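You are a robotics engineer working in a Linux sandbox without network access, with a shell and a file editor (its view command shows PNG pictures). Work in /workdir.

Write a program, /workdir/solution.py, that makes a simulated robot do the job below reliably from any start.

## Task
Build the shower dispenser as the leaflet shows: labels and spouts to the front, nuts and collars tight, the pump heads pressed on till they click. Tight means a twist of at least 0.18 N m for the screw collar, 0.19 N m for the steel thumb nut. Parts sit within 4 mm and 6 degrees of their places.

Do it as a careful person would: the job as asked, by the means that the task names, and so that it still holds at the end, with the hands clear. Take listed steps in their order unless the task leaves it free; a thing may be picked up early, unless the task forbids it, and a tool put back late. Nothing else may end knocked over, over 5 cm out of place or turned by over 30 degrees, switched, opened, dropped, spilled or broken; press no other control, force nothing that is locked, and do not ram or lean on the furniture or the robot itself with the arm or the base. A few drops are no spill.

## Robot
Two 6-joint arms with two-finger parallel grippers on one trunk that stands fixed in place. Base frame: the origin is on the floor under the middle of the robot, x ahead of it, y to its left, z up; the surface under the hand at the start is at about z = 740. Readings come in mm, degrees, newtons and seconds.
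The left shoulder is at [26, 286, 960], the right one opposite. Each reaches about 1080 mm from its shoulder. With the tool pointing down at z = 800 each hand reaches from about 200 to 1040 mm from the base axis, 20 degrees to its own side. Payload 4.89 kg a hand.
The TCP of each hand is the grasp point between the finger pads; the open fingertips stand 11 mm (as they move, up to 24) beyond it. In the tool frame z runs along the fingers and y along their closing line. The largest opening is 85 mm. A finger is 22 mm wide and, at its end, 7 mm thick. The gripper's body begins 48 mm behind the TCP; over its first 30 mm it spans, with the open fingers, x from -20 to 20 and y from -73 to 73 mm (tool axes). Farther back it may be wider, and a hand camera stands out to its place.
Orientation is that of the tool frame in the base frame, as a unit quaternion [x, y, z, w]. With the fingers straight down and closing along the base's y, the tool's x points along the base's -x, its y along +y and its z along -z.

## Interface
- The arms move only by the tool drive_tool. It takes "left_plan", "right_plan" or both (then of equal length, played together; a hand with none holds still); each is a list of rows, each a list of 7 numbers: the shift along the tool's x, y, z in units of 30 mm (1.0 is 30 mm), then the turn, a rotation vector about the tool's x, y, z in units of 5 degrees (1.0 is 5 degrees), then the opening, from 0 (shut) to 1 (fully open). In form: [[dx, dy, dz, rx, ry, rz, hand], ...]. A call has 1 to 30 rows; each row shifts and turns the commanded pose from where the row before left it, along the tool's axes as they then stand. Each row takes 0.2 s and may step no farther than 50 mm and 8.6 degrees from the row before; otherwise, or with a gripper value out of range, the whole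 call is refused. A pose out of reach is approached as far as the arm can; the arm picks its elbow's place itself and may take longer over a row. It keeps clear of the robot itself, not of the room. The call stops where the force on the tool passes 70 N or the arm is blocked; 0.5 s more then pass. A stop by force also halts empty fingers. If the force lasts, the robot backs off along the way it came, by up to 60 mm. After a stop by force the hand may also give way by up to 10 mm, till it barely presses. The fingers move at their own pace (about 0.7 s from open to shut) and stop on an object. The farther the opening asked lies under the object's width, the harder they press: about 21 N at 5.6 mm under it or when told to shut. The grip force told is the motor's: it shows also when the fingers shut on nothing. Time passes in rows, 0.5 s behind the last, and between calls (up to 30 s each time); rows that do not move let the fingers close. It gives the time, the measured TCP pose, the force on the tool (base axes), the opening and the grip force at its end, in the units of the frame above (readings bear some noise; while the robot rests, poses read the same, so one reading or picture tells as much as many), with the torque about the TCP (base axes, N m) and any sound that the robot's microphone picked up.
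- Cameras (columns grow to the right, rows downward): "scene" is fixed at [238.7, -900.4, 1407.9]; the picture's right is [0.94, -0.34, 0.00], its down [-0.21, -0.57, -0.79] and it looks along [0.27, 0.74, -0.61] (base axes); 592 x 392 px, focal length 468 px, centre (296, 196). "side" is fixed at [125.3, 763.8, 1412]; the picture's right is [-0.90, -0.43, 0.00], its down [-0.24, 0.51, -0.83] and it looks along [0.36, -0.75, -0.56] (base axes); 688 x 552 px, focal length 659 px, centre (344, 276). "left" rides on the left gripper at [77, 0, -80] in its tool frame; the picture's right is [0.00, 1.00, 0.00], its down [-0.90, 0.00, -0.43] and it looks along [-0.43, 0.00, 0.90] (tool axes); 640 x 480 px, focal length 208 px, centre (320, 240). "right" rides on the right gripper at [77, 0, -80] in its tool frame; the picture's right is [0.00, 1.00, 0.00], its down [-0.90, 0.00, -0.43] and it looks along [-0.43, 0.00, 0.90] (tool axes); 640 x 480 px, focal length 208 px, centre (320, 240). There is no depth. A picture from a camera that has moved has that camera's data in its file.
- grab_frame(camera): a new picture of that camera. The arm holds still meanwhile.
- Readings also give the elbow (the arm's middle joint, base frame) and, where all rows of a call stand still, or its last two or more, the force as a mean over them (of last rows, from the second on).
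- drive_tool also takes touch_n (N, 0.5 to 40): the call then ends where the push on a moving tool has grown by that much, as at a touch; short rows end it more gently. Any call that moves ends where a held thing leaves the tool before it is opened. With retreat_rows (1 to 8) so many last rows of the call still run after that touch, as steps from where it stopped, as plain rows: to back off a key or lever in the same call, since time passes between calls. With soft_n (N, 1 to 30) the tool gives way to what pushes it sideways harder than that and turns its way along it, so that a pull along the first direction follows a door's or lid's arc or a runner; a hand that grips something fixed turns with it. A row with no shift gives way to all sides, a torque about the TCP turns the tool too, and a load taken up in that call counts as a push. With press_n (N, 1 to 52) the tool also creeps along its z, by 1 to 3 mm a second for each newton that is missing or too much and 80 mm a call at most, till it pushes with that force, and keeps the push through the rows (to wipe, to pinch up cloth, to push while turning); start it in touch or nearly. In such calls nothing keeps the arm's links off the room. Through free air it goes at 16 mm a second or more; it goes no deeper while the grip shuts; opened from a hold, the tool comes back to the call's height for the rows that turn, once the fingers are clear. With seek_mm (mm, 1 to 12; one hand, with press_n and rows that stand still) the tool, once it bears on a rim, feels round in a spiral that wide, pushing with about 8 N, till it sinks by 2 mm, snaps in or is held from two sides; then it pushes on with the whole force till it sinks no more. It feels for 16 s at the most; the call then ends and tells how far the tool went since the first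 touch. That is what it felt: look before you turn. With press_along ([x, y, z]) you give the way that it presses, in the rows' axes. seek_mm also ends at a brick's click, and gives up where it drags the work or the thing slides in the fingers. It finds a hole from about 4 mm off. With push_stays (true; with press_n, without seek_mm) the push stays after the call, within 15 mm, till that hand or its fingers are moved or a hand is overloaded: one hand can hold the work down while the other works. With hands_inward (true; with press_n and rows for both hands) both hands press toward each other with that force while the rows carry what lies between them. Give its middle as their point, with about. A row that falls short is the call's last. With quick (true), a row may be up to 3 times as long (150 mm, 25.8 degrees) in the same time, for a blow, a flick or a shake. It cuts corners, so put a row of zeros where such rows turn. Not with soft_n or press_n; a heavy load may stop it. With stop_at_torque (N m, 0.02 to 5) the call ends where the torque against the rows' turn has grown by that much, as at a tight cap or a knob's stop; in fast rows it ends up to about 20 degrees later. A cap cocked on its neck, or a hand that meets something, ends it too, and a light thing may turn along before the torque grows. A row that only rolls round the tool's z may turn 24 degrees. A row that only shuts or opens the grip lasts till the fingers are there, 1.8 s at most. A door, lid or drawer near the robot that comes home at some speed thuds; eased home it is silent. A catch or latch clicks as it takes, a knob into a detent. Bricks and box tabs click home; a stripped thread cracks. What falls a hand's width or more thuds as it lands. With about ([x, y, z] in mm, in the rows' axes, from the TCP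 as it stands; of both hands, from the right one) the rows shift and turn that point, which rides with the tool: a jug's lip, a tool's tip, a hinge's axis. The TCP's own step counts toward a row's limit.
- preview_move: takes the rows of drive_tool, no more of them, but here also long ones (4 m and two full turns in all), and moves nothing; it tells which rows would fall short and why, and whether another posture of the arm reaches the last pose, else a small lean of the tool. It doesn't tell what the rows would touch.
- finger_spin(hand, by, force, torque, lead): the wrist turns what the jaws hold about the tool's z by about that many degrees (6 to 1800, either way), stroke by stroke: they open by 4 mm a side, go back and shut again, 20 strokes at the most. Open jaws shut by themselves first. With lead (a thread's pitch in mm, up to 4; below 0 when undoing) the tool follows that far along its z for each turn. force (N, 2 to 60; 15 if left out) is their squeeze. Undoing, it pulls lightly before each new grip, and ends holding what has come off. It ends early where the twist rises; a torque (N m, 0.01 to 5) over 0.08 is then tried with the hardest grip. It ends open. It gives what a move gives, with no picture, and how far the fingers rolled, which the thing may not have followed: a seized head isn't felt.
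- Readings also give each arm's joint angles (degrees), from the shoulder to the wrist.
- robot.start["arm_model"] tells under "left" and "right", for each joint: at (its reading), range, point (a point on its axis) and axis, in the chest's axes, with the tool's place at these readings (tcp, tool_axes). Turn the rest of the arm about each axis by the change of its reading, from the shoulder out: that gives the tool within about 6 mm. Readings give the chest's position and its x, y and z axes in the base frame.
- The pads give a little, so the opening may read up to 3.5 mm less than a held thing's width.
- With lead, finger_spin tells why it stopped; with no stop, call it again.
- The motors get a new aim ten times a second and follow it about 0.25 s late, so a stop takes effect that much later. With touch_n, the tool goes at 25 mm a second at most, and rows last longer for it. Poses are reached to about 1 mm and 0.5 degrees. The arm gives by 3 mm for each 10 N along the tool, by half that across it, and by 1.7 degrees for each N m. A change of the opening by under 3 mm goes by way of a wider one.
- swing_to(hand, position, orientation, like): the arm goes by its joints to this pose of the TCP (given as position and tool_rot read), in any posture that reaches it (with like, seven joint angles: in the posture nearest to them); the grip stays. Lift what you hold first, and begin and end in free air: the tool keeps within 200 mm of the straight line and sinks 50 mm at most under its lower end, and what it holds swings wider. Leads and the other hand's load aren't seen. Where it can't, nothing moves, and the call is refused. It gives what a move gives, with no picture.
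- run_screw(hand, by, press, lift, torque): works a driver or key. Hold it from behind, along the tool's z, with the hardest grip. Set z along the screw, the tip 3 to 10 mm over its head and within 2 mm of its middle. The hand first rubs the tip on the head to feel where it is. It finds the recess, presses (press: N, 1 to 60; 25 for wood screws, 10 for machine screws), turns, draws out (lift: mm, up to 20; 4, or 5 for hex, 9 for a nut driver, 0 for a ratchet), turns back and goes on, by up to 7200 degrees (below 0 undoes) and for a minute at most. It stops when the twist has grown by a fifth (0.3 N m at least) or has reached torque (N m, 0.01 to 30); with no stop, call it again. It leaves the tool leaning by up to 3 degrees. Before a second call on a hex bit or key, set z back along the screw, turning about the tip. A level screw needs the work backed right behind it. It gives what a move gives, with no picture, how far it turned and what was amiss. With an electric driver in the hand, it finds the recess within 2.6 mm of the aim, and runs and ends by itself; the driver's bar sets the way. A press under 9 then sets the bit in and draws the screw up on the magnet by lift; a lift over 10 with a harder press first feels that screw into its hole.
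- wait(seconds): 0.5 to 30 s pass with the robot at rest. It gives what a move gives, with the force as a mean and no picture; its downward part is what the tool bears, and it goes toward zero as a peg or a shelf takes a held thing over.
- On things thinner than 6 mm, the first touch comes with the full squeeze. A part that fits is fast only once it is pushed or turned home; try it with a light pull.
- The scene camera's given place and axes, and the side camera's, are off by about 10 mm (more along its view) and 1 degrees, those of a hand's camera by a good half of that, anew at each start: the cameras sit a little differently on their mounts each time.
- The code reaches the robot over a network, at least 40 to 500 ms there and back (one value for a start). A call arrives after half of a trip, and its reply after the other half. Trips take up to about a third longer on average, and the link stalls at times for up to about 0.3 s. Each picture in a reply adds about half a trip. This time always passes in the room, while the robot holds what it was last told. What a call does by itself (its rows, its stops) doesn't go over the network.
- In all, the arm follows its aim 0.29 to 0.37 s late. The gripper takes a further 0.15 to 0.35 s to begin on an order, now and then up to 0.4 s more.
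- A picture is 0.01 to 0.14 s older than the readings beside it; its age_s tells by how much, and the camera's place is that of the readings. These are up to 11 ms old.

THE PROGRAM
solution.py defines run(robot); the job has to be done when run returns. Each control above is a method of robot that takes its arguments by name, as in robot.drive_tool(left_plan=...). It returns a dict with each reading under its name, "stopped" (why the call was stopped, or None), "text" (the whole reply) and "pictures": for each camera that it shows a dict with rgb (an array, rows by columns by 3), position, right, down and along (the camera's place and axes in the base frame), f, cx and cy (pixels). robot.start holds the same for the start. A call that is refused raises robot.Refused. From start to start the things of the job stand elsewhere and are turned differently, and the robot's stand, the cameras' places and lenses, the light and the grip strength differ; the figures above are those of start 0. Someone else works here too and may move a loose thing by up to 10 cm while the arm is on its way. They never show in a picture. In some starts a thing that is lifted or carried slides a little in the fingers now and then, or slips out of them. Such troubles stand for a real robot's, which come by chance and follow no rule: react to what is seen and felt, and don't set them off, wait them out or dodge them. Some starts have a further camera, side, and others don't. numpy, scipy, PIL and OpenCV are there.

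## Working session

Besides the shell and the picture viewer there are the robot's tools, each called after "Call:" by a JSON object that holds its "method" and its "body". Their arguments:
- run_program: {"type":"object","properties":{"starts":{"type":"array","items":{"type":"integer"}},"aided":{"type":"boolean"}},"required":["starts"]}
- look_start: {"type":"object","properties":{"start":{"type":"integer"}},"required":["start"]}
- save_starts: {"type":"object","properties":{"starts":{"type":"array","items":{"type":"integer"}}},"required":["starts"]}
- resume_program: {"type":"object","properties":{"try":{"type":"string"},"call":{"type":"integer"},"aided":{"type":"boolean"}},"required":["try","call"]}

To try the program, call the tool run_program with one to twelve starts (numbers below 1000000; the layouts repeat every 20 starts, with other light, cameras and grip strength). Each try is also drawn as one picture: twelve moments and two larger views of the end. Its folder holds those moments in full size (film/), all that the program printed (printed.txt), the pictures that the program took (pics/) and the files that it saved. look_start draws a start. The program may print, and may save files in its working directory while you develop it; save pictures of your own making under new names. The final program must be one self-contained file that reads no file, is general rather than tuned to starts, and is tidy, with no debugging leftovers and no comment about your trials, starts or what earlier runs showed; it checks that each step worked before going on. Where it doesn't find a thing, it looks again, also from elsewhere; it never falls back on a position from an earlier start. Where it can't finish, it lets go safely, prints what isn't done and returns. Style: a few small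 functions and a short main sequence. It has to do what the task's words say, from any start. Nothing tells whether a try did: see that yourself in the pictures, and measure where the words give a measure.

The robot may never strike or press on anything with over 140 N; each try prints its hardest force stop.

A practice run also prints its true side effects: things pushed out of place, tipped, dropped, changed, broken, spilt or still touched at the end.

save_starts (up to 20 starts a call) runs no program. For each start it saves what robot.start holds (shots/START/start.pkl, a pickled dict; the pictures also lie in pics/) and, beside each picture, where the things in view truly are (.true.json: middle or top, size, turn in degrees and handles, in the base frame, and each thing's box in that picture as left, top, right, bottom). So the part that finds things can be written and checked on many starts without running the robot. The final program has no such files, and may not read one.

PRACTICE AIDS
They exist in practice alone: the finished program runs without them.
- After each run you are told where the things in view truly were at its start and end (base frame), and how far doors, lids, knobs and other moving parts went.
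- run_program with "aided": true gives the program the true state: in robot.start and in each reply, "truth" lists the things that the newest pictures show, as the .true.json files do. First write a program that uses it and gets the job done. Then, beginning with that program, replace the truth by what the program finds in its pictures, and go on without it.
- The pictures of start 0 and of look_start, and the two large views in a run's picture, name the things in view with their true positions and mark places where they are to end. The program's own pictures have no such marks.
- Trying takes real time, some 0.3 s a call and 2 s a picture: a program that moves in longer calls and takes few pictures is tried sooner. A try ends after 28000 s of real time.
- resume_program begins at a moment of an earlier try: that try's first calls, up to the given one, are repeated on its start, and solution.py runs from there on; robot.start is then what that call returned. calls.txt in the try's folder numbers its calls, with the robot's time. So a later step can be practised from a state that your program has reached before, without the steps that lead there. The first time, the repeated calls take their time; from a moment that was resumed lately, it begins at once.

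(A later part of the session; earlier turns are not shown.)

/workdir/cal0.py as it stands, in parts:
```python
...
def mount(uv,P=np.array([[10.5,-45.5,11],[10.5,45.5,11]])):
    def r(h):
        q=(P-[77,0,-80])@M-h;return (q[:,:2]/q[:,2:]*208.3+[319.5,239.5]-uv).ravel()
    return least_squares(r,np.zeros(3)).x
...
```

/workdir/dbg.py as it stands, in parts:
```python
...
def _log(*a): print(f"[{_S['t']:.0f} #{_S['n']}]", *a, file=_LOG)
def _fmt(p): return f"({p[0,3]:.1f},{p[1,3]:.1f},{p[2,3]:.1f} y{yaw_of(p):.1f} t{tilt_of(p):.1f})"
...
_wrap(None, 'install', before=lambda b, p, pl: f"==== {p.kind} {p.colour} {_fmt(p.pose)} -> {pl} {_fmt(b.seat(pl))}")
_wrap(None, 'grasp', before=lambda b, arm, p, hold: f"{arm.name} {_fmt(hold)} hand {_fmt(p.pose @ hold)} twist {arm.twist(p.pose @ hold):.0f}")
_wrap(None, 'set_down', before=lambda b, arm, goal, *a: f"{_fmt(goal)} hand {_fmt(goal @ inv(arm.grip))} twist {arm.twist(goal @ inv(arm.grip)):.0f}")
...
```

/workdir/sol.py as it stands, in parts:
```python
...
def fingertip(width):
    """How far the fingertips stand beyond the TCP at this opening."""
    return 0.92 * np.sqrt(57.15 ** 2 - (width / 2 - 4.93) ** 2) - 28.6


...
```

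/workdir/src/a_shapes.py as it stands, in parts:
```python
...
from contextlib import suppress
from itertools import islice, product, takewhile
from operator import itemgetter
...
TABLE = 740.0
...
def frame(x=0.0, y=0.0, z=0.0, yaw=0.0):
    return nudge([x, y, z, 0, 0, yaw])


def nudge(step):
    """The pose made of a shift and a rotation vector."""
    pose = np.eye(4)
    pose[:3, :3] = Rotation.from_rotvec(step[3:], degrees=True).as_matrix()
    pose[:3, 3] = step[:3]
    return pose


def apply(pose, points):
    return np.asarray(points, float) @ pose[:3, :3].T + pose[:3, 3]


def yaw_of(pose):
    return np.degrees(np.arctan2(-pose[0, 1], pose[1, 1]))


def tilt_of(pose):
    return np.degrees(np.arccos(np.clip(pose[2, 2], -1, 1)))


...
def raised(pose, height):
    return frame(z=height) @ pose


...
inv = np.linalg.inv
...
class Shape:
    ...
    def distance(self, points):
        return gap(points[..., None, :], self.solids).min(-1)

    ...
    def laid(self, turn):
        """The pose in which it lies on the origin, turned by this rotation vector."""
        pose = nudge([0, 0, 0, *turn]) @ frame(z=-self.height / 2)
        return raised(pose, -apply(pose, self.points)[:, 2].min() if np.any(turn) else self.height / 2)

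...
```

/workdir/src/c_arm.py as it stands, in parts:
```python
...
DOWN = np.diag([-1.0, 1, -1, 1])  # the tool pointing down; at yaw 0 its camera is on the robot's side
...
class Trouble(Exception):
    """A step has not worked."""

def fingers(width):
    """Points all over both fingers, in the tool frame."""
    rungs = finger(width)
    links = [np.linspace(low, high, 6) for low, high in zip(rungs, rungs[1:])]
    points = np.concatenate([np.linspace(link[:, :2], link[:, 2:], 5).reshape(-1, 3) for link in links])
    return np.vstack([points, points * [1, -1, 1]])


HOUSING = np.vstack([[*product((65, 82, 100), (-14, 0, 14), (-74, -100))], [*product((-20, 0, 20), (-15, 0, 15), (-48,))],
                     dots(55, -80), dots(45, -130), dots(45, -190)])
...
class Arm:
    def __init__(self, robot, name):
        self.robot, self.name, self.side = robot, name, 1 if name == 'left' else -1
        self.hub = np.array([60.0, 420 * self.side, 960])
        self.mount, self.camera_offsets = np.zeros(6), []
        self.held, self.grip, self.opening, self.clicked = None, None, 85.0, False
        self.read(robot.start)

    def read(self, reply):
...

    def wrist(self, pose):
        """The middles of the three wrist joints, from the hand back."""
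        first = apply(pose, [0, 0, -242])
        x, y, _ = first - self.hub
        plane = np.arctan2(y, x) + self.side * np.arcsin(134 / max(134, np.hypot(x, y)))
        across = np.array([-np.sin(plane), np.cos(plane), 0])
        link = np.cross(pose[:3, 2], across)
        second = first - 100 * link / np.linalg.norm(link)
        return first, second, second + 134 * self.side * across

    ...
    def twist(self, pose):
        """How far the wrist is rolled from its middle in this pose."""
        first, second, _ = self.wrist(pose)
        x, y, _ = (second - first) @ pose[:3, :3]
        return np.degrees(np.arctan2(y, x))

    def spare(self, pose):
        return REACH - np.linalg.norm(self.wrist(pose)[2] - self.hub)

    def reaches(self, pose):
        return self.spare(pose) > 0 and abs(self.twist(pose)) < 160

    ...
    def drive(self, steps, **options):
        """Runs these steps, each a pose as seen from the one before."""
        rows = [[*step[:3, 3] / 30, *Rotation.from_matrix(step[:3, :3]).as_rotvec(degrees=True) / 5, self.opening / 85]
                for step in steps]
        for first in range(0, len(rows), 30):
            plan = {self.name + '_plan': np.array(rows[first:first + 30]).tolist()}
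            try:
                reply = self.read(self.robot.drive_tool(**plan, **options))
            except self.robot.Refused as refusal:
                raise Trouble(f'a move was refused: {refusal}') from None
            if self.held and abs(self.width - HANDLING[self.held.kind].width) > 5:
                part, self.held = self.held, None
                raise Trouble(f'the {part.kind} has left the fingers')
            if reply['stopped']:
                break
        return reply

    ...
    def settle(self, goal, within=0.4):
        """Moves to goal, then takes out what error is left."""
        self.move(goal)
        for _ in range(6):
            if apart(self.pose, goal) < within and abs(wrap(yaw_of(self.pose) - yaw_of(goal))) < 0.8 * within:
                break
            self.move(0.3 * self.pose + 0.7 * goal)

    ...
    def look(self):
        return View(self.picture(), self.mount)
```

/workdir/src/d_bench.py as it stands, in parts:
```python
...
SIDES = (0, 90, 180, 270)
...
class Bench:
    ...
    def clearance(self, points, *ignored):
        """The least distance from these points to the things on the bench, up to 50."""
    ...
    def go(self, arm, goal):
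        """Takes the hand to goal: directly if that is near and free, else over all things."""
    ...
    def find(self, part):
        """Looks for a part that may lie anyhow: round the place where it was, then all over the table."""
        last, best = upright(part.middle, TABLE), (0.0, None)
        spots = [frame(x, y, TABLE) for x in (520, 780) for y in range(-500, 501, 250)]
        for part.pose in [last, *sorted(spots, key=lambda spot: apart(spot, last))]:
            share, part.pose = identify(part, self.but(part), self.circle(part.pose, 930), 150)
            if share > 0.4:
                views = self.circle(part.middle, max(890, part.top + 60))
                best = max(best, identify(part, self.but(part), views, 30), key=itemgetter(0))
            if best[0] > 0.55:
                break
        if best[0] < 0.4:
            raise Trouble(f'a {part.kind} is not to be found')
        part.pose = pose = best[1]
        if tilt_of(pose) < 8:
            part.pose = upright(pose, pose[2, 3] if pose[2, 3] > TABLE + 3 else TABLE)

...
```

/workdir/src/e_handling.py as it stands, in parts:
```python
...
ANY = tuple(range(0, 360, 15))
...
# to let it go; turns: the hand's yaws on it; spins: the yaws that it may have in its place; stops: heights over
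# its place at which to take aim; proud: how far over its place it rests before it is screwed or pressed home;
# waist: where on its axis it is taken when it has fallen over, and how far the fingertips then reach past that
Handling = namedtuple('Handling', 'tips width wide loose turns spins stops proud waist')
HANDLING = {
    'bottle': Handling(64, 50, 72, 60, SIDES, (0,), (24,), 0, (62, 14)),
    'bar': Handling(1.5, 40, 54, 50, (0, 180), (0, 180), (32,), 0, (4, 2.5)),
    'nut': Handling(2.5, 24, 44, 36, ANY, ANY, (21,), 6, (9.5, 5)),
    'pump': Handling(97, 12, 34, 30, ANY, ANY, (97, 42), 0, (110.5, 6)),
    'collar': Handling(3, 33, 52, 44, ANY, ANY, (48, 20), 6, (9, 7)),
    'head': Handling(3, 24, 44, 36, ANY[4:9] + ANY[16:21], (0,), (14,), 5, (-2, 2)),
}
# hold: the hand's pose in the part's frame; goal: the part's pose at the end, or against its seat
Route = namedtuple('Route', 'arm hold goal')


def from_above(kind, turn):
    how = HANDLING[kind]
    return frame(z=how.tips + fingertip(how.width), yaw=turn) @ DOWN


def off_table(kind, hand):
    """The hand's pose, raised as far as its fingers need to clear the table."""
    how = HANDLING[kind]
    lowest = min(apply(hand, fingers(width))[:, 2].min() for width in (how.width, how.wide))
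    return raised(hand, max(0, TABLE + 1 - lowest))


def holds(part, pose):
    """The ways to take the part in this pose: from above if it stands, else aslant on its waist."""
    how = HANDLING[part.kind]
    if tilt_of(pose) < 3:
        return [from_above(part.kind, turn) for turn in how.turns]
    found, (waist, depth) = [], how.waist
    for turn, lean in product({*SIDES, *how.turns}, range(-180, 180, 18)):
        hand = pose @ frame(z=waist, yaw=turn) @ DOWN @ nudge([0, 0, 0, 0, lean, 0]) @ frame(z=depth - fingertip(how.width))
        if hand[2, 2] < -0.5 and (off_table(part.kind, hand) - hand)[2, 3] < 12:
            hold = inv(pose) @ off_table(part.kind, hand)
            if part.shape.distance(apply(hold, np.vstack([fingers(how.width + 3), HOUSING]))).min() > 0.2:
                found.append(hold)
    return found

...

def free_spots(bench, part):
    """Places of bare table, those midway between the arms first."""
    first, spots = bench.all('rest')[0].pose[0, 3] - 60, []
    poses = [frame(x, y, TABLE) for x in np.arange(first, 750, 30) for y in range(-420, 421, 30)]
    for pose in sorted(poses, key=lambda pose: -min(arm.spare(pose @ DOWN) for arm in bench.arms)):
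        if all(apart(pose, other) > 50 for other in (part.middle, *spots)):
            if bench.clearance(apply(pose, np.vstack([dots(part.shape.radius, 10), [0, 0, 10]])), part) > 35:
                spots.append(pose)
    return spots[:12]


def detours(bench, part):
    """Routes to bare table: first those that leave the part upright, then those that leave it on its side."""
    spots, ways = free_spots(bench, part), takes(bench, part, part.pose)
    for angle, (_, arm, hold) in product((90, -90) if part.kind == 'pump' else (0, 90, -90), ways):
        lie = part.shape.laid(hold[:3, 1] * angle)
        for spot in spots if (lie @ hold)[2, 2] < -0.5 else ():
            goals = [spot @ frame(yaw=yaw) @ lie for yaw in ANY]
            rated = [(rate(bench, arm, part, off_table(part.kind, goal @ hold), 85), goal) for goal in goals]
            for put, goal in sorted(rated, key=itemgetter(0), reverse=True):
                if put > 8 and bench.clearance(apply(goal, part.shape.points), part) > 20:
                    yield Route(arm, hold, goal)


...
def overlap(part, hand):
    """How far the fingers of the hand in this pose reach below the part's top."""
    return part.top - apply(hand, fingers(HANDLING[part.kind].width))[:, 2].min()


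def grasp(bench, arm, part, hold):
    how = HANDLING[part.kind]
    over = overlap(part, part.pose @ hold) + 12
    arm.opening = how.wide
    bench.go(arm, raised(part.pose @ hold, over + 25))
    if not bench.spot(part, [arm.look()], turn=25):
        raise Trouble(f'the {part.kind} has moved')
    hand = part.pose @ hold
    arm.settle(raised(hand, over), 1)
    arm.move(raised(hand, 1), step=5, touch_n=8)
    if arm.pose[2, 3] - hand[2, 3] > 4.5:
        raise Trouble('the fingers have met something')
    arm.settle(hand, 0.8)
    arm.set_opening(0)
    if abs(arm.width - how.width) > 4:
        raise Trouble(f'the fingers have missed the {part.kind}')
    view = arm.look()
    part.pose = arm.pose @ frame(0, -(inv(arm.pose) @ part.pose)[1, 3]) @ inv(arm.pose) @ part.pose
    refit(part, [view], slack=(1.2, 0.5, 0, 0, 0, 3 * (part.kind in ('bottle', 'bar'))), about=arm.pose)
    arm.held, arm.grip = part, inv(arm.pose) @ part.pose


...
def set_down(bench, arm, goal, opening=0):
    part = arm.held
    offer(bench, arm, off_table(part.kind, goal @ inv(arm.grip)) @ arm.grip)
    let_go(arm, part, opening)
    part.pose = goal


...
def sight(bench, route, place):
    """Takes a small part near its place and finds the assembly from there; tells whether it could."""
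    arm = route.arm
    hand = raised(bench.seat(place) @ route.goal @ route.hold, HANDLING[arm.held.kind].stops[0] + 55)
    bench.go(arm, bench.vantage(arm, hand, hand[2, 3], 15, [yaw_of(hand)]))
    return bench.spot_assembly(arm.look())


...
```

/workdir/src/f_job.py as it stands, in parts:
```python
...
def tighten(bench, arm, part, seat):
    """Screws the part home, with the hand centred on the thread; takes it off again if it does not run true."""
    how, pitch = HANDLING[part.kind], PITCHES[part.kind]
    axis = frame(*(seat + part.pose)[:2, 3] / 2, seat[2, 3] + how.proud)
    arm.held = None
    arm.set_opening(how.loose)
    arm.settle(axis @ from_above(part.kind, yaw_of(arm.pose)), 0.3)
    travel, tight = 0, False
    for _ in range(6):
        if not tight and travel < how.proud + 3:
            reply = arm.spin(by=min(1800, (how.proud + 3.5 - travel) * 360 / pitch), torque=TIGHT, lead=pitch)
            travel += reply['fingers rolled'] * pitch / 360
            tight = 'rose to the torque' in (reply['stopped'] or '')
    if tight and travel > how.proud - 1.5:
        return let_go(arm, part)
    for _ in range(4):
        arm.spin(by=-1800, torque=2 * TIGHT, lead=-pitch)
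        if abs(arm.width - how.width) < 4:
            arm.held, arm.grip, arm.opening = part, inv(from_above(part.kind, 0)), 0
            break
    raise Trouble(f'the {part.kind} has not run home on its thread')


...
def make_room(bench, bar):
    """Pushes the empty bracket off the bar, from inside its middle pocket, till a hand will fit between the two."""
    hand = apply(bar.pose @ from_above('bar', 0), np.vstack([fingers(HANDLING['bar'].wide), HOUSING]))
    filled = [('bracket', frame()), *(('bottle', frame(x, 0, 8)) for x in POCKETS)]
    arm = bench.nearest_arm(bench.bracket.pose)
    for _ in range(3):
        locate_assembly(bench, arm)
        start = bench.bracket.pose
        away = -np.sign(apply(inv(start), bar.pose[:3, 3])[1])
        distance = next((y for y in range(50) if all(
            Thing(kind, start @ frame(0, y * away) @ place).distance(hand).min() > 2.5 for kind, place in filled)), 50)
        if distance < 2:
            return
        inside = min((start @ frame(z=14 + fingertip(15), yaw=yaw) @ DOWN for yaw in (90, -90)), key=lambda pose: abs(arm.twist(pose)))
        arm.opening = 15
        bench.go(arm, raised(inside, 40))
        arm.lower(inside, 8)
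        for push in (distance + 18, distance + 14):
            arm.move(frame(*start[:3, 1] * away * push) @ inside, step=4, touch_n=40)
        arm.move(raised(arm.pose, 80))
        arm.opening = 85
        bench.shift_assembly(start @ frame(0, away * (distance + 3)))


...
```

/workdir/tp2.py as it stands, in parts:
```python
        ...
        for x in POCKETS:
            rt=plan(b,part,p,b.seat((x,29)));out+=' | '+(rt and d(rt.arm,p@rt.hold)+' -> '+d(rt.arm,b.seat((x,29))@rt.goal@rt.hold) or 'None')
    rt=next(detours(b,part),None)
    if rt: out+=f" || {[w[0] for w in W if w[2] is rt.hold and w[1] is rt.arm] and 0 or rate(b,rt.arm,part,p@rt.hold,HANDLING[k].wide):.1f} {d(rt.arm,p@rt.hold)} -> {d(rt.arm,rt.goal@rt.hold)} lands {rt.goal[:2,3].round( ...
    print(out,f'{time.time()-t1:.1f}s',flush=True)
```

View /workdir/v/u.png

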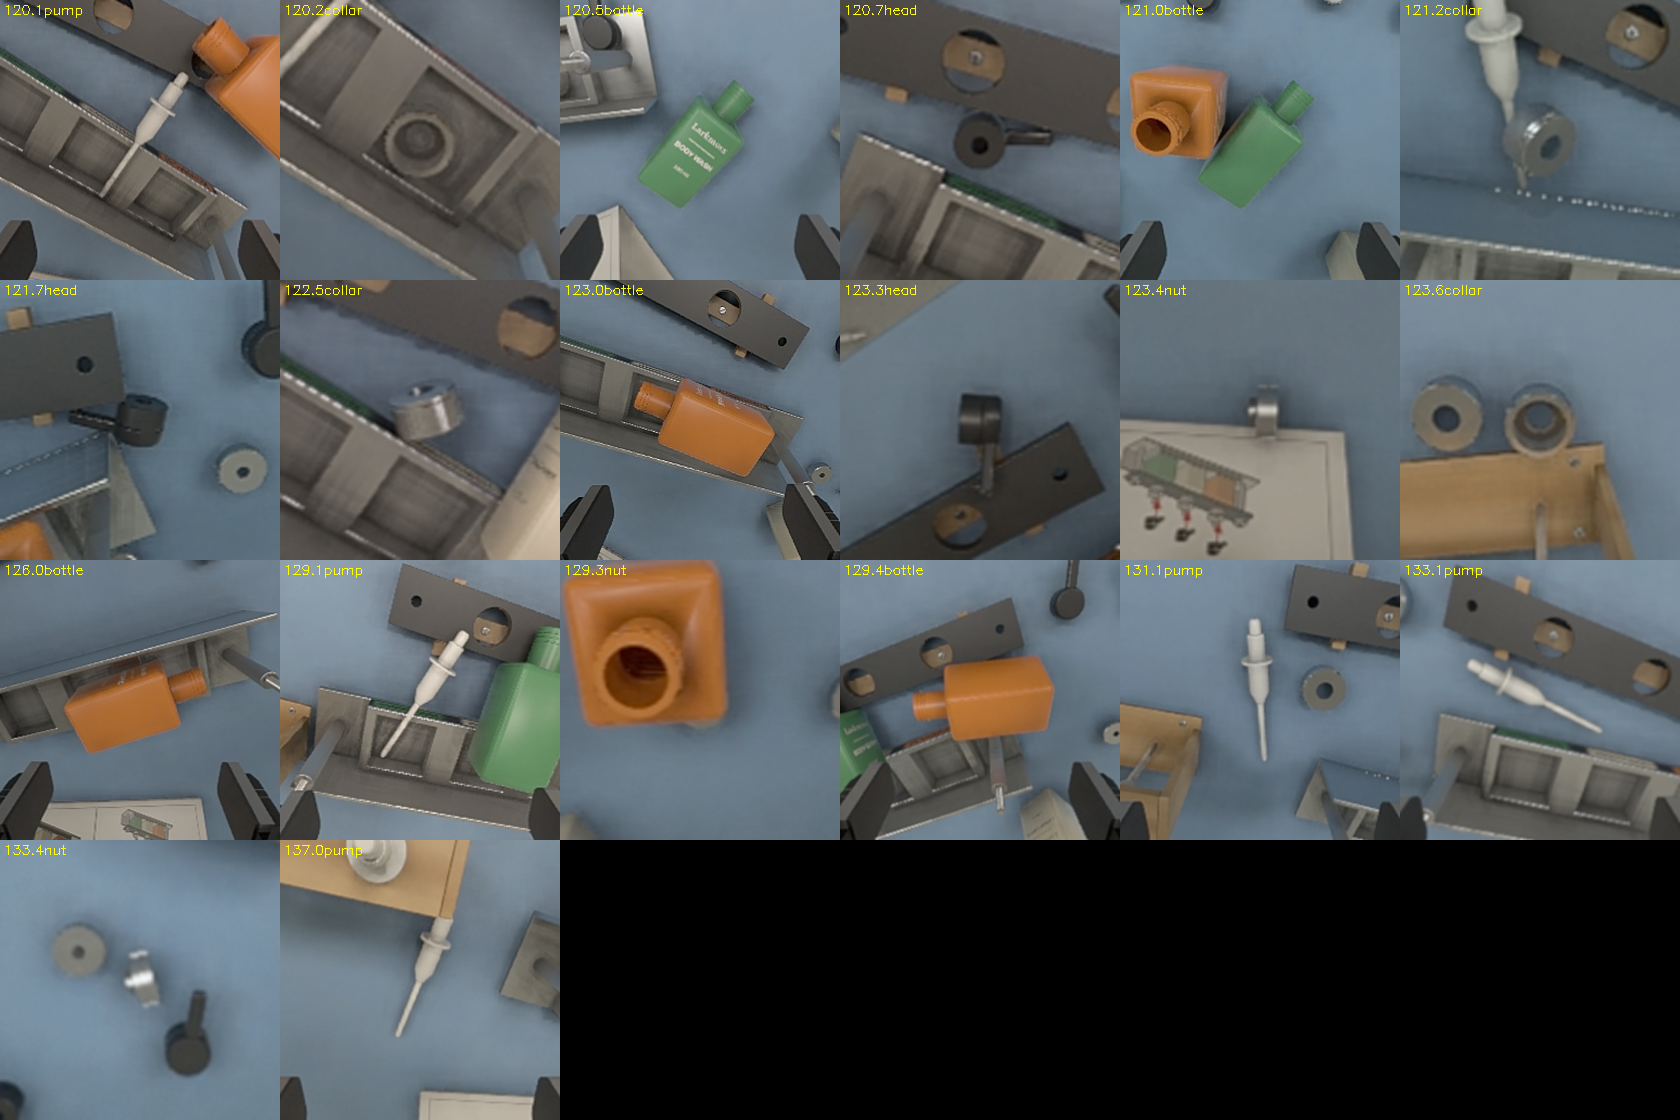

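```bash
cd /workdir && export OMP_NUM_THREADS=1 OPENBLAS_NUM_THREADS=1; ./lg.sh 025_start149 60 110 200 | grep -m8 "touch_n"; python - <<'E'
def sub(f, a, b, n=1):
    s = open(f).read(); assert s.count(a) >= 1, (f, a); open(f, 'w').write(s.replace(a, b, n))
def between(f, a, b, new):
    s = open(f).read(); i = s.index(a); j = s.index(b, i); open(f, 'w').write(s[:i] + new + s[j:])
E_='src/e_handling.py'
between(E_,"# its place at which to take aim","def free_spots",'''# its place at which to take aim; proud: how far over its place it rests before it is screwed or pressed home
Handling = namedtuple('Handling', 'tips width wide loose turns spins stops proud')
HANDLING = {
    'bottle': Handling(64, 50, 72, 60, SIDES, (0,), (24,), 0),
    'bar': Handling(1.5, 40, 54, 50, (0, 180), (0, 180), (32,), 0),
    'nut': Handling(2.5, 24, 44, 36, ANY, ANY, (21,), 6),
    'pump': Handling(97, 12, 34, 30, ANY, ANY, (97, 42), 0),
    'collar': Handling(3, 33, 52, 44, ANY, ANY, (48, 20), 6),
    'head': Handling(3, 24, 44, 36, ANY[4:9] + ANY[16:21], (0,), (14,), 5),
}
# Where a part that has fallen over can be taken, the best first: the place on its axis,
# its width there, and how far past the axis the fingertips reach.
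WAISTS = {
    'bottle': [*((z, 50, depth) for depth in (14, 2, -12) for z in (62, 40, 18)), (101, 24, 6)],
    'bar': [(4, 40, 2.5)],
    'nut': [(9.5, 24, 5), (9.5, 24, 2)],
    'pump': [(110.5, 12, 6), (110.5, 12, 2.5), (80, 15, 3)],
    'collar': [(9, 33, 7), (9, 33, 2.5)],
    'head': [(-2, 24, 2), (8, 24, 3)],
}
# pose: the hand's, in the part's frame; flaw: how much worse it is than the best hold
Hold = namedtuple('Hold', 'pose width wide flaw')
# goal: the part's pose at the end; on the way to a seat, its pose against that seat
Route = namedtuple('Route', 'arm hold goal')


def from_above(kind, turn):
    how = HANDLING[kind]
    return Hold(frame(z=how.tips + fingertip(how.width), yaw=turn) @ DOWN, how.width, how.wide, 0)


def off_table(hand, width):
    """The hand's pose, raised as far as its fingers need to clear the table."""
    lowest = min(apply(hand, fingers(opening))[:, 2].min() for opening in (width, width + 12))
    return raised(hand, max(0, TABLE + 1 - lowest))


def holds(part, pose):
    """The ways to take the part in this pose: from above if it stands, else aslant."""
    turns, found = HANDLING[part.kind].turns, []
    if tilt_of(pose) < 3:
        return [from_above(part.kind, turn) for turn in turns]
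    for turn, lean in product({*SIDES, *turns[::2]}, range(-180, 180, 18)):
        way = frame(yaw=turn) @ DOWN @ nudge([0, 0, 0, 0, lean, 0])
        for rank, (z, width, depth) in enumerate(WAISTS[part.kind] if (pose @ way)[2, 2] < -0.5 else ()):
            hand = pose @ frame(z=z) @ way @ frame(z=depth - fingertip(width))
            hold = inv(pose) @ off_table(hand, width)
            lift = (pose @ hold - hand)[2, 3]
            if lift < 10 and part.shape.distance(apply(hold, np.vstack([fingers(width + 3), HOUSING]))).min() > 0.2:
                found.append(Hold(hold, width, width + 12, 0.2 * rank))
    return found


def rate(bench, arm, part, hand, opening):
    """How well the arm can hold the part with its hand there: its clearance, less a little for awkwardness."""
    if hand[2, 2] > -0.5 or not arm.reaches(raised(hand, HANDLING[part.kind].stops[0] + 10)):
        return -np.inf
    body = arm.body(hand)
    room = min(bench.clearance(np.vstack([body, apply(hand, fingers(opening))]), part), body[:, 2].min() - TABLE - 5, 12)
    return room - abs(arm.twist(hand)) / 200 - max(0, 1 - arm.spare(hand) / 100) - (1 + hand[2, 2]) - 3 * abs(hand[2, 1])


def takes(bench, part, pose):
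    """The ways in which an arm can take the part in this pose, each as (rating, arm, hold), the best first."""
    rated = [(rate(bench, arm, part, pose @ hold.pose, hold.wide) - hold.flaw, arm, hold)
             for hold in holds(part, pose) for arm in bench.arms]
    return sorted((way for way in rated if way[0] > 0.5), key=itemgetter(0), reverse=True)


def plan(bench, part, start, seat):
    """The best route for taking the part from start to this seat, or None."""
    how, best = HANDLING[part.kind], (2, None)
    for take, arm, hold in takes(bench, part, start):
        for spin in (frame(yaw=yaw) for yaw in how.spins if 0.9 * take + 1.1 > best[0]):
            put = rate(bench, arm, part, seat @ spin @ hold.pose, how.loose)
            best = max(best, (0.8 * min(take, put) + 0.1 * (take + put), Route(arm, hold, spin)), key=itemgetter(0))
    return best[1]


''')
between(E_,"        lie = part.shape.laid(hold","            for put, goal",'''        lie = part.shape.laid(hold.pose[:3, 1] * angle)
        for spot in spots if (lie @ hold.pose)[2, 2] < -0.5 else ():
            goals = [spot @ frame(yaw=yaw) @ lie for yaw in ANY]
            rated = [(rate(bench, arm, part, off_table(goal @ hold.pose, hold.width), 85), goal) for goal in goals]
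''')
between(E_,"def grasp(","    arm.settle(raised(hand, over), 1)",'''def grasp(bench, arm, part, hold):
    over = overlap(part, part.pose @ hold.pose) + 12
    arm.opening = hold.wide
    bench.go(arm, raised(part.pose @ hold.pose, over + 25))
    if not bench.spot(part, [arm.look()], turn=25):
        raise Trouble(f'the {part.kind} has moved')
    hand = part.pose @ hold.pose
''')
sub(E_,"    if abs(arm.width - how.width) > 4:\n        raise Trouble(f'the fingers have missed","    if abs(arm.width - hold.width) > 4:\n        raise Trouble(f'the fingers have missed")
sub(E_,"off_table(part.kind, goal @ inv(arm.grip)) @ arm.grip","off_table(goal @ inv(arm.grip), arm.width) @ arm.grip")
sub(E_,"@ route.goal @ route.hold,","@ route.goal @ route.hold.pose,")
F='src/f_job.py'
sub(F,"axis @ from_above(part.kind, yaw_of(arm.pose))","axis @ from_above(part.kind, yaw_of(arm.pose)).pose")
sub(F,"inv(from_above(part.kind, 0))","inv(from_above(part.kind, 0).pose)")
sub(F,"bar.pose @ from_above('bar', 0),","bar.pose @ from_above('bar', 0).pose,")
C='src/c_arm.py'
sub(C,"if self.held and abs(self.width - HANDLING[self.held.kind].width) > 5:","if self.held and self.width < 6:")
sub(C,"def fingers(width):","@lru_cache\ndef fingers(width):")
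sub('src/a_shapes.py',"from itertools","from functools import lru_cache\nfrom itertools")
D='src/d_bench.py'
sub(D,"if share > 0.4:\n                views","if share > 0.25:\n                views")
sub(D,"best[0] > 0.55","best[0] > 0.65")
sub(D,"if best[0] < 0.4:","if best[0] < 0.35:")
sub('dbg.py',"{_fmt(hold)} hand {_fmt(p.pose @ hold)} twist {arm.twist(p.pose @ hold):.0f}","{_fmt(hold.pose)} w{hold.width} hand {_fmt(p.pose @ hold.pose)} twist {arm.twist(p.pose @ hold.pose):.0f}")
import re
s=open('tp2.py').read().replace('rt.hold)','rt.hold.pose)').replace('p@rt.hold,HANDLING[k].wide','p@rt.hold.pose,rt.hold.wide').replace('lands {','f{rt.hold.flaw*5:.0f} lands {');open('tp2.py','w').write(s)
E
grep -h "left the fingers" -B3 runs/02[35]*/log.txt | cut -c1-260 | head -30; ./build.sh final; python tp2.py bottle,pump
```

```text
[136 #62]     r  {'touch_n': 8} [616.1, -40.1, 806.5] F [0.1, 0.1, 1.0] w 15.2 
[138 #63]     r  {'touch_n': 8} [615.0, -40.3, 797.5] F [0.0, -0.9, 0.2] w 15.2 
[139 #64]     r  {'touch_n': 8} [616.4, -40.3, 787.8] F [0.3, -0.6, -0.9] w 15.2 
[140 #65]     r  {'touch_n': 8} [615.5, -39.9, 778.1] F [-0.5, -0.1, 0.6] w 15.2 
[142 #66]     r  {'touch_n': 20} [631.5, -38.3, 777.3] F [-13.4, -1.6, 1.4] w 15.2 
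[143 #67]     r  {'touch_n': 20} [632.6, -38.6, 777.8] F [-14.3, 0.2, 2.3] w 15.2 
[174 #87]     l  {'touch_n': 8} [613.9, 201.3, 825.9] F [-0.7, 0.6, 0.5] w 72.6 
[179 #91]     l  {'touch_n': 20} [613.7, 201.3, 834.0] F [-0.1, -0.1, 0.2] w 50.2 
[239 #118]     l  {'touch_n': 8} [713.6, 253.1, 826.1] F [-0.7, 0.1, -0.5] w 72.6 
[245 #123]     l  {'touch_n': 20} [715.5, 252.0, 833.4] F [-0.3, 0.6, -0.1] w 49.8 
[248 #124]     l  {} [713.7, 251.9, 858.8] F [-0.4, -0.4, 0.1] w 23.7 stopped in row 3 (left hand): the held thing left the tool; the commanded pose is now the measured one
[248 #124] PRINT Trouble: the bottle has left the fingers.
--
[303 #152]     l  {'touch_n': 8} [714.9, 251.8, 824.4] F [0.3, 0.4, 1.1] w 72.0 
[308 #156]     l  {'touch_n': 20} [712.8, 253.0, 835.0] F [0.1, -0.1, -1.0] w 49.7 
[312 #158]     l  {} [712.2, 250.5, 968.6] F [-0.1, -0.8, -0.5] w 0.0 stopped in row 3 (left hand): the held thing left the tool; the commanded pose is now the measured one
[312 #158] PRINT Trouble: the bottle has left the fingers.
--
[320 #187]     l  {'touch_n': 8} [514.5, 49.4, 776.0] F [-0.2, 0.3, -0.4] w 54.6 
[325 #191]     l  {'touch_n': 20} [513.9, 51.0, 786.2] F [0.1, -0.1, -1.2] w 40.0 
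[328 #193]     l  {} [513.0, 52.2, 890.1] F [0.7, 0.4, -0.6] w 30.1 heard: thud
[328 #193] PRINT Trouble: the bar has left the fingers.
--
[1266 #560]     r  {'touch_n': 8} [501.0, -262.0, 768.2] F [0.3, -0.3, -0.4] w 52.0 
[1271 #565]     r  {'touch_n': 20} [501.1, -261.9, 776.0] F [-0.5, -0.4, -0.2] w 32.2 
[1276 #567]     r  {} [611.6, -132.2, 978.0] F [0.3, 0.5, 0.2] w 0.0 stopped in row 6 (right hand): the held thing left the tool; the commanded pose is now the measured one
[1276 #567] PRINT Trouble: the collar has left the fingers.
--
[310 #172] offer bottle rests 3.6 off 1.2
[318 #177] spot_assembly r8 True sc 0.78 q 0.63 (557.8,17.5,740.0 y-89.7 t0.0) err[-0.2, 0.5, -0.2] Tyaw -90.0 Ttilt 0
[322 #179]     r  {} [600.2, -19.1, 965.7] F [0.5, 0.1, 0.5] w 0.0 heard: thud | stopped in row 8 (right hand): the held thing left the tool; the commanded pose is now the measured one
[322 #179] PRINT Trouble: the bottle has left the fingers.
--
[468 #207]     l  {'touch_n': 8} [545.0, 476.2, 825.1] F [0.6, 0.5, 0.9] w 72.3 
[476 #212]     l  {'touch_n': 20} [545.9, 476.8, 833.8] F [0.2, 0.2, -0.9] w 50.2 
[480 #214]     l  {} [545.1, 477.4, 969.5] F [-0.2, 0.1, -0.7] w 0.0 stopped in row 3 (left hand): the held thing left the tool; the commanded pose is now the measured one
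[480 #214] PRINT Trouble: the bottle has left the fingers.
120.0 bottle at [466.  13. 786.] t91: 245 takes best 11.7 2.6s || 11.5 r tilt37 cam-0.6 tw47 sp451 -> r tilt54 cam+0.8 tw-54 sp142 f0 lands [404. 240.] t0 3.6s
120.1 pump at [539. -46. 768.] t94: 25 takes best 11.3 2.0s | None | None | None || 11.1 r tilt5 cam+0.1 tw142 sp320 -> r tilt0 cam+0.0 tw143 sp211 f2 lands [462. 226.] t90 10.5s
120.5 bottle at [676. 100. 764.] t88: 97 takes best 11.3 2.2s || 11.5 l tilt34 cam-0.6 tw-49 sp380 -> l tilt54 cam+0.8 tw-2 sp203 f9 lands [404. 120.] t0 3.9s
121.0 bottle at [688. 382. 764.] t90: 14 takes best 9.9 1.4s || 11.5 l tilt36 cam-0.6 tw-50 sp452 -> l tilt54 cam+0.8 tw48 sp116 f9 lands [ 454. -210.] t0 3.1s
121.1 pump at [557. -63. 762.] t71: 73 takes best 11.2 2.9s | r tilt19 cam-0.3 tw13 sp430 -> r tilt54 cam+0.8 tw-74 sp246 | r tilt19 cam-0.3 tw13 sp430 -> r tilt54 cam+0.8 tw-85 sp243 | r tilt19 cam-0.3 tw13 sp430 -> r tilt54 cam+0.8 tw-97 sp229 || 10.9 l tilt10 cam-0.0 tw-110 sp177 -> l tilt18 cam+0.3 tw-62 sp100 f1 lands [ 484. -157.] t90 10.6s
122.0 bottle at [729. -78. 766.] t90: 91 takes best 11.9 1.6s || 11.2 r tilt36 cam+0.6 tw-36 sp62 -> r tilt54 cam-0.8 tw9 sp668 f0 lands [ 451. -330.] t0 3.9s
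122.1 pump at [750. -13. 772.] t118: 38 takes best 11.8 1.0s | None | None | None || 11.8 r tilt8 cam-0.1 tw39 sp107 -> r tilt36 cam-0.6 tw-39 sp222 f0 lands [480. 150.] t90 5.5s
122.4 bottle at [556.   3. 784.] t102: 176 takes best 11.9 2.0s || 11.6 l tilt48 cam-0.7 tw19 sp393 -> l tilt54 cam+0.8 tw80 sp107 f0 lands [ 451. -330.] t0 3.2s
123.0 bottle at [603.  -2. 790.] t90: 26 takes best 8.5 2.7s || 5.6 r tilt36 cam-0.6 tw80 sp327 -> r tilt54 cam+0.8 tw-51 sp97 f9 lands [454. 240.] t0 4.7s
123.5 bottle at [516. 255. 764.] t90: 144 takes best 11.9 1.4s || 11.8 l tilt36 cam-0.6 tw4 sp561 -> l tilt54 cam+0.8 tw-0 sp217 f0 lands [454. 180.] t0 2.3s
125.0 bottle at [772. 400. 765.] t90: 102 takes best 11.4 1.1s || 10.8 l tilt36 cam-0.6 tw155 sp84 -> l tilt54 cam+0.8 tw-90 sp135 f2 lands [ 504. -210.] t0 3.3s
125.1 pump at [721. -47. 749.] t84: 30 takes best 12.0 0.8s | None | None | None || 12.0 r tilt6 cam-0.1 tw-1 sp134 -> r tilt0 cam-0.0 tw-39 sp387 f0 lands [ 451. -150.] t90 3.5s
125.4 bottle at [725. 181. 781.] t71: 102 takes best 11.7 1.2s || 11.7 l tilt35 cam-0.6 tw13 sp329 -> l tilt36 cam+0.6 tw60 sp111 f0 lands [ 504. -210.] t0 2.1s
126.0 bottle at [731.  49. 790.] t90: 36 takes best 3.6 2.7s || 5.2 r tilt2 cam+0.0 tw68 sp101 -> r tilt0 cam+0.0 tw-3 sp129 f8 lands [464. 230.] t90 3.7s
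126.1 pump at [ 754. -250.  749.] t84: 19 takes best 10.5 1.0s | None | None | None || 10.2 r tilt25 cam-0.1 tw-71 sp89 -> r tilt0 cam+0.0 tw121 sp175 f2 lands [563. 164.] t90 5.1s
129.0 bottle at [555. -37. 784.] t103: 207 takes best 11.8 2.0s || 11.5 r tilt49 cam-0.8 tw-26 sp401 -> r tilt54 cam+0.8 tw2 sp230 f0 lands [ 454. -210.] t0 3.2s
129.1 pump at [ 577. -113.  767.] t92: 5 takes best 4.3 1.6s | None | None | None || 3.6 l tilt29 cam+0.0 tw-148 sp120 -> l tilt0 cam+0.0 tw3 sp153 f2 lands [ 411. -167.] t90 7.3s
129.4 bottle at [556. 101. 776.] t84: 19 takes best 9.3 1.9s || 2.7 l tilt51 cam+0.7 tw-68 sp178 -> l tilt36 cam-0.6 tw3 sp314 f7 lands [ 454. -210.] t0 3.7s
131.0 bottle at [563. 168. 765.] t91: 110 takes best 11.1 1.4s || 11.7 r tilt37 cam-0.6 tw-7 sp279 -> r tilt54 cam+0.8 tw-94 sp111 f3 lands [553. 300.] t0 2.9s
131.1 pump at [ 692. -159.  748.] t85: 7 takes best 7.8 0.9s | r tilt31 cam-0.5 tw4 sp374 -> r tilt54 cam+0.8 tw-108 sp191 | r tilt31 cam-0.5 tw4 sp374 -> r tilt54 cam+0.8 tw-117 sp155 | r tilt31 cam-0.5 tw4 sp374 -> r tilt54 cam+0.8 tw-125 sp112 || 7.6 l tilt31 cam+0.5 tw-127 sp135 -> l tilt36 cam+0.6 tw-135 sp228 f2 lands [ 614. -180.] t90 3.4s
133.0 bottle at [391. 273. 766.] t90: 127 takes best 11.8 1.7s || 11.6 r tilt36 cam-0.6 tw16 sp283 -> r tilt54 cam+0.8 tw-41 sp136 f0 lands [623.   0.] t0 3.3s
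133.1 pump at [ 462. -121.  750.] t85: 0 takes best 0.0 1.2s | None | None | None 6.6s
137.0 pump at [ 678. -157.  749.] t83: 5 takes best 11.3 0.7s | None | None | None || 10.6 l tilt7 cam-0.1 tw-155 sp53 -> l tilt0 cam+0.0 tw-116 sp255 f2 lands [ 462. -134.] t90 4.7s
```

```bash
cd /workdir && export OMP_NUM_THREADS=1 OPENBLAS_NUM_THREADS=1; python - <<'E'
def sub(f, a, b, n=1):
    s = open(f).read(); assert s.count(a) >= 1, (f, a); open(f, 'w').write(s.replace(a, b, n))
C='src/c_arm.py'
sub(C,"if self.held and self.width < 6:","if self.held and abs(self.width - self.gripped) > 5:")
sub(C,"        self.held, self.grip, self.opening, self.clicked = None, None, 85.0, False\n","        self.held, self.grip, self.gripped = None, None, 0.0\n        self.opening, self.clicked = 85.0, False\n")
sub(C,"    def wrist(self, pose):",'''    def hold(self, part):
        """Notes that the fingers have shut on the part."""
        self.held, self.grip, self.gripped, self.opening = part, inv(self.pose) @ part.pose, self.width, 0

    def wrist(self, pose):''')
sub('src/e_handling.py',"    arm.held, arm.grip = part, inv(arm.pose) @ part.pose\n","    arm.hold(part)\n")
sub('src/f_job.py',"            arm.held, arm.grip, arm.opening = part, inv(from_above(part.kind, 0).pose), 0\n","            part.pose = arm.pose @ inv(from_above(part.kind, 0).pose)\n            arm.hold(part)\n")
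E
cat > x3.py <<'E'

# ======== experiment: let parts fall on purpose during the job
_drive = Arm.drive; _X = dict(rng=None, plan={})
def _dropping(arm, steps, **options):
    part = arm.held
    if _X['rng'] is None and arm.mount.any(): _X['rng'] = np.random.default_rng(int(abs(arm.mount[0]) * 1e4))
    if part and not options and len(steps) > 1:
        rng = _X['rng']
        if id(part) not in _X['plan']:
            _X['plan'][id(part)] = rng.uniform(40, 420) if rng.random() < CHANCE.get(part.kind, 0) else 1e9
        way = np.cumsum([np.linalg.norm(s[:3, 3]) for s in steps]); left = _X['plan'][id(part)]
        if way[-1] > left:
            k = int(np.searchsorted(way, left)); _X['plan'][id(part)] = 1e9
            rows = [[*s[:3, 3] / 30, *Rotation.from_matrix(s[:3, :3]).as_rotvec(degrees=True) / 5, 0 if i < k - 1 else (arm.width + 25) / 85] for i, s in enumerate(steps[:k + 2][:30])]
            arm.read(arm.robot.drive_tool(**{arm.name + '_plan': np.array(rows).tolist()}))
            arm.held = None; _log('DROP', part.kind, _fmt(part.pose))
            raise Trouble(f'the {part.kind} was let fall')
        _X['plan'][id(part)] = left - way[-1]
    return _drive(arm, steps, **options)
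Arm.drive = _dropping
_install = install
def install(bench, part, place):
    if part.kind == STOP: raise Trouble('end of test')
    _install(bench, part, place)
E
./build.sh; (cat x3.py; echo "CHANCE = dict(bottle=1); STOP = 'bar'") >> solution.py; python -c "import ast;ast.parse(open('solution.py').read())"; cat o1.txt o2.txt | cut -c1-130
```

```text
OK  120.0 bottle z785 t90 d101 -> q0.36 e5 T75 best true (np.float64(0.41), 30) 32s
OK  120.1 pump z768 t94 d46 -> q0.65 e1 T94 best true (np.float64(0.7), 12) 49s
OK  120.5 bottle z765 t90 d104 -> q0.74 e1 T90 best true (np.float64(0.74), 11) 42s
OK  121.0 bottle z765 t90 d40 -> q0.75 e2 T90 best true (np.float64(0.75), 7) 53s
OK  121.1 pump z761 t71 d75 -> q0.68 e1 T70 best true (np.float64(0.69), 2) 51s
OK  121.5 bottle z816 t37 d68 -> q0.40 e2 T37 best true (np.float64(0.47), 2) 46s
OK  122.0 bottle z765 t90 d124 -> q0.66 e4 T90 best true (np.float64(0.66), 14) 46s
OK  122.1 pump z771 t118 d154 -> q0.74 e5 T118 best true (np.float64(0.74), 1) 49s
OK  122.4 bottle z783 t102 d53 -> q0.77 e1 T101 best true (np.float64(0.82), 7) 37s
OK  123.0 bottle z791 t90 d71 -> q0.66 e1 T89 best true (np.float64(0.81), 1) 28s
OK  123.5 bottle z765 t90 d6 -> q0.81 e1 T90 best true (np.float64(0.81), 5) 37s
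OK  125.0 bottle z765 t90 d147 -> q0.77 e2 T91 best true (np.float64(0.77), 10) 51s
OK  125.1 pump z749 t84 d43 -> q0.74 e1 T85 best true (np.float64(0.74), 3) 46s
OK  125.4 bottle z781 t71 d19 -> q0.68 e1 T71 best true (np.float64(0.69), 2) 39s
BAD 120.2 collar z757 t180 d28 -> q0.56 e97 T92 best true None 32s
BAD 120.3 head z758 t0 d108 -> q0.57 e119 T105 best true None 43s
BAD 120.4 nut z752 t90 d86 -> q0.47 e5 T171 best true None 33s
OK  120.6 collar z749 t0 d116 -> q0.90 e1 T2 best true (np.float64(0.9), 2) 43s
OK  120.7 head z750 t180 d69 -> q0.90 e1 T178 best true (np.float64(0.9), 1) 50s
OK  121.2 collar z757 t39 d37 -> q0.88 e1 T40 best true (np.float64(0.88), 34) 45s
OK  121.3 head z750 t180 d111 -> q0.94 e0 T179 best true (np.float64(0.94), 3) 41s
OK  121.4 nut z747 t180 d125 -> q0.80 e1 T175 best true (np.float64(0.8), 1) 31s
OK  121.6 collar z749 t0 d6 -> q0.89 e1 T2 best true (np.float64(0.89), 2) 45s
BAD 121.7 head z750 t90 d73 -> q0.96 e136 T180 best true (np.float64(0.78), 9) 34s
BAD 122.2 collar z749 t0 d247 -> q0.40 e385 T86 best true None 26s
OK  122.3 nut z747 t0 d164 -> q0.76 e1 T8 best true (np.float64(0.76), 1) 22s
OK  122.5 collar z756 t90 d63 -> q0.83 e4 T90 best true (np.float64(0.83), 3) 48s
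BAD 122.6 head z750 t180 d185 -> q0.51 e156 T77 best true None 44s
BAD 123.2 collar z757 t90 d192 -> q0.49 e356 T86 best true None 42s
OK  123.3 head z758 t88 d107 -> q0.88 e2 T88 best true (np.float64(0.88), 7) 35s
```

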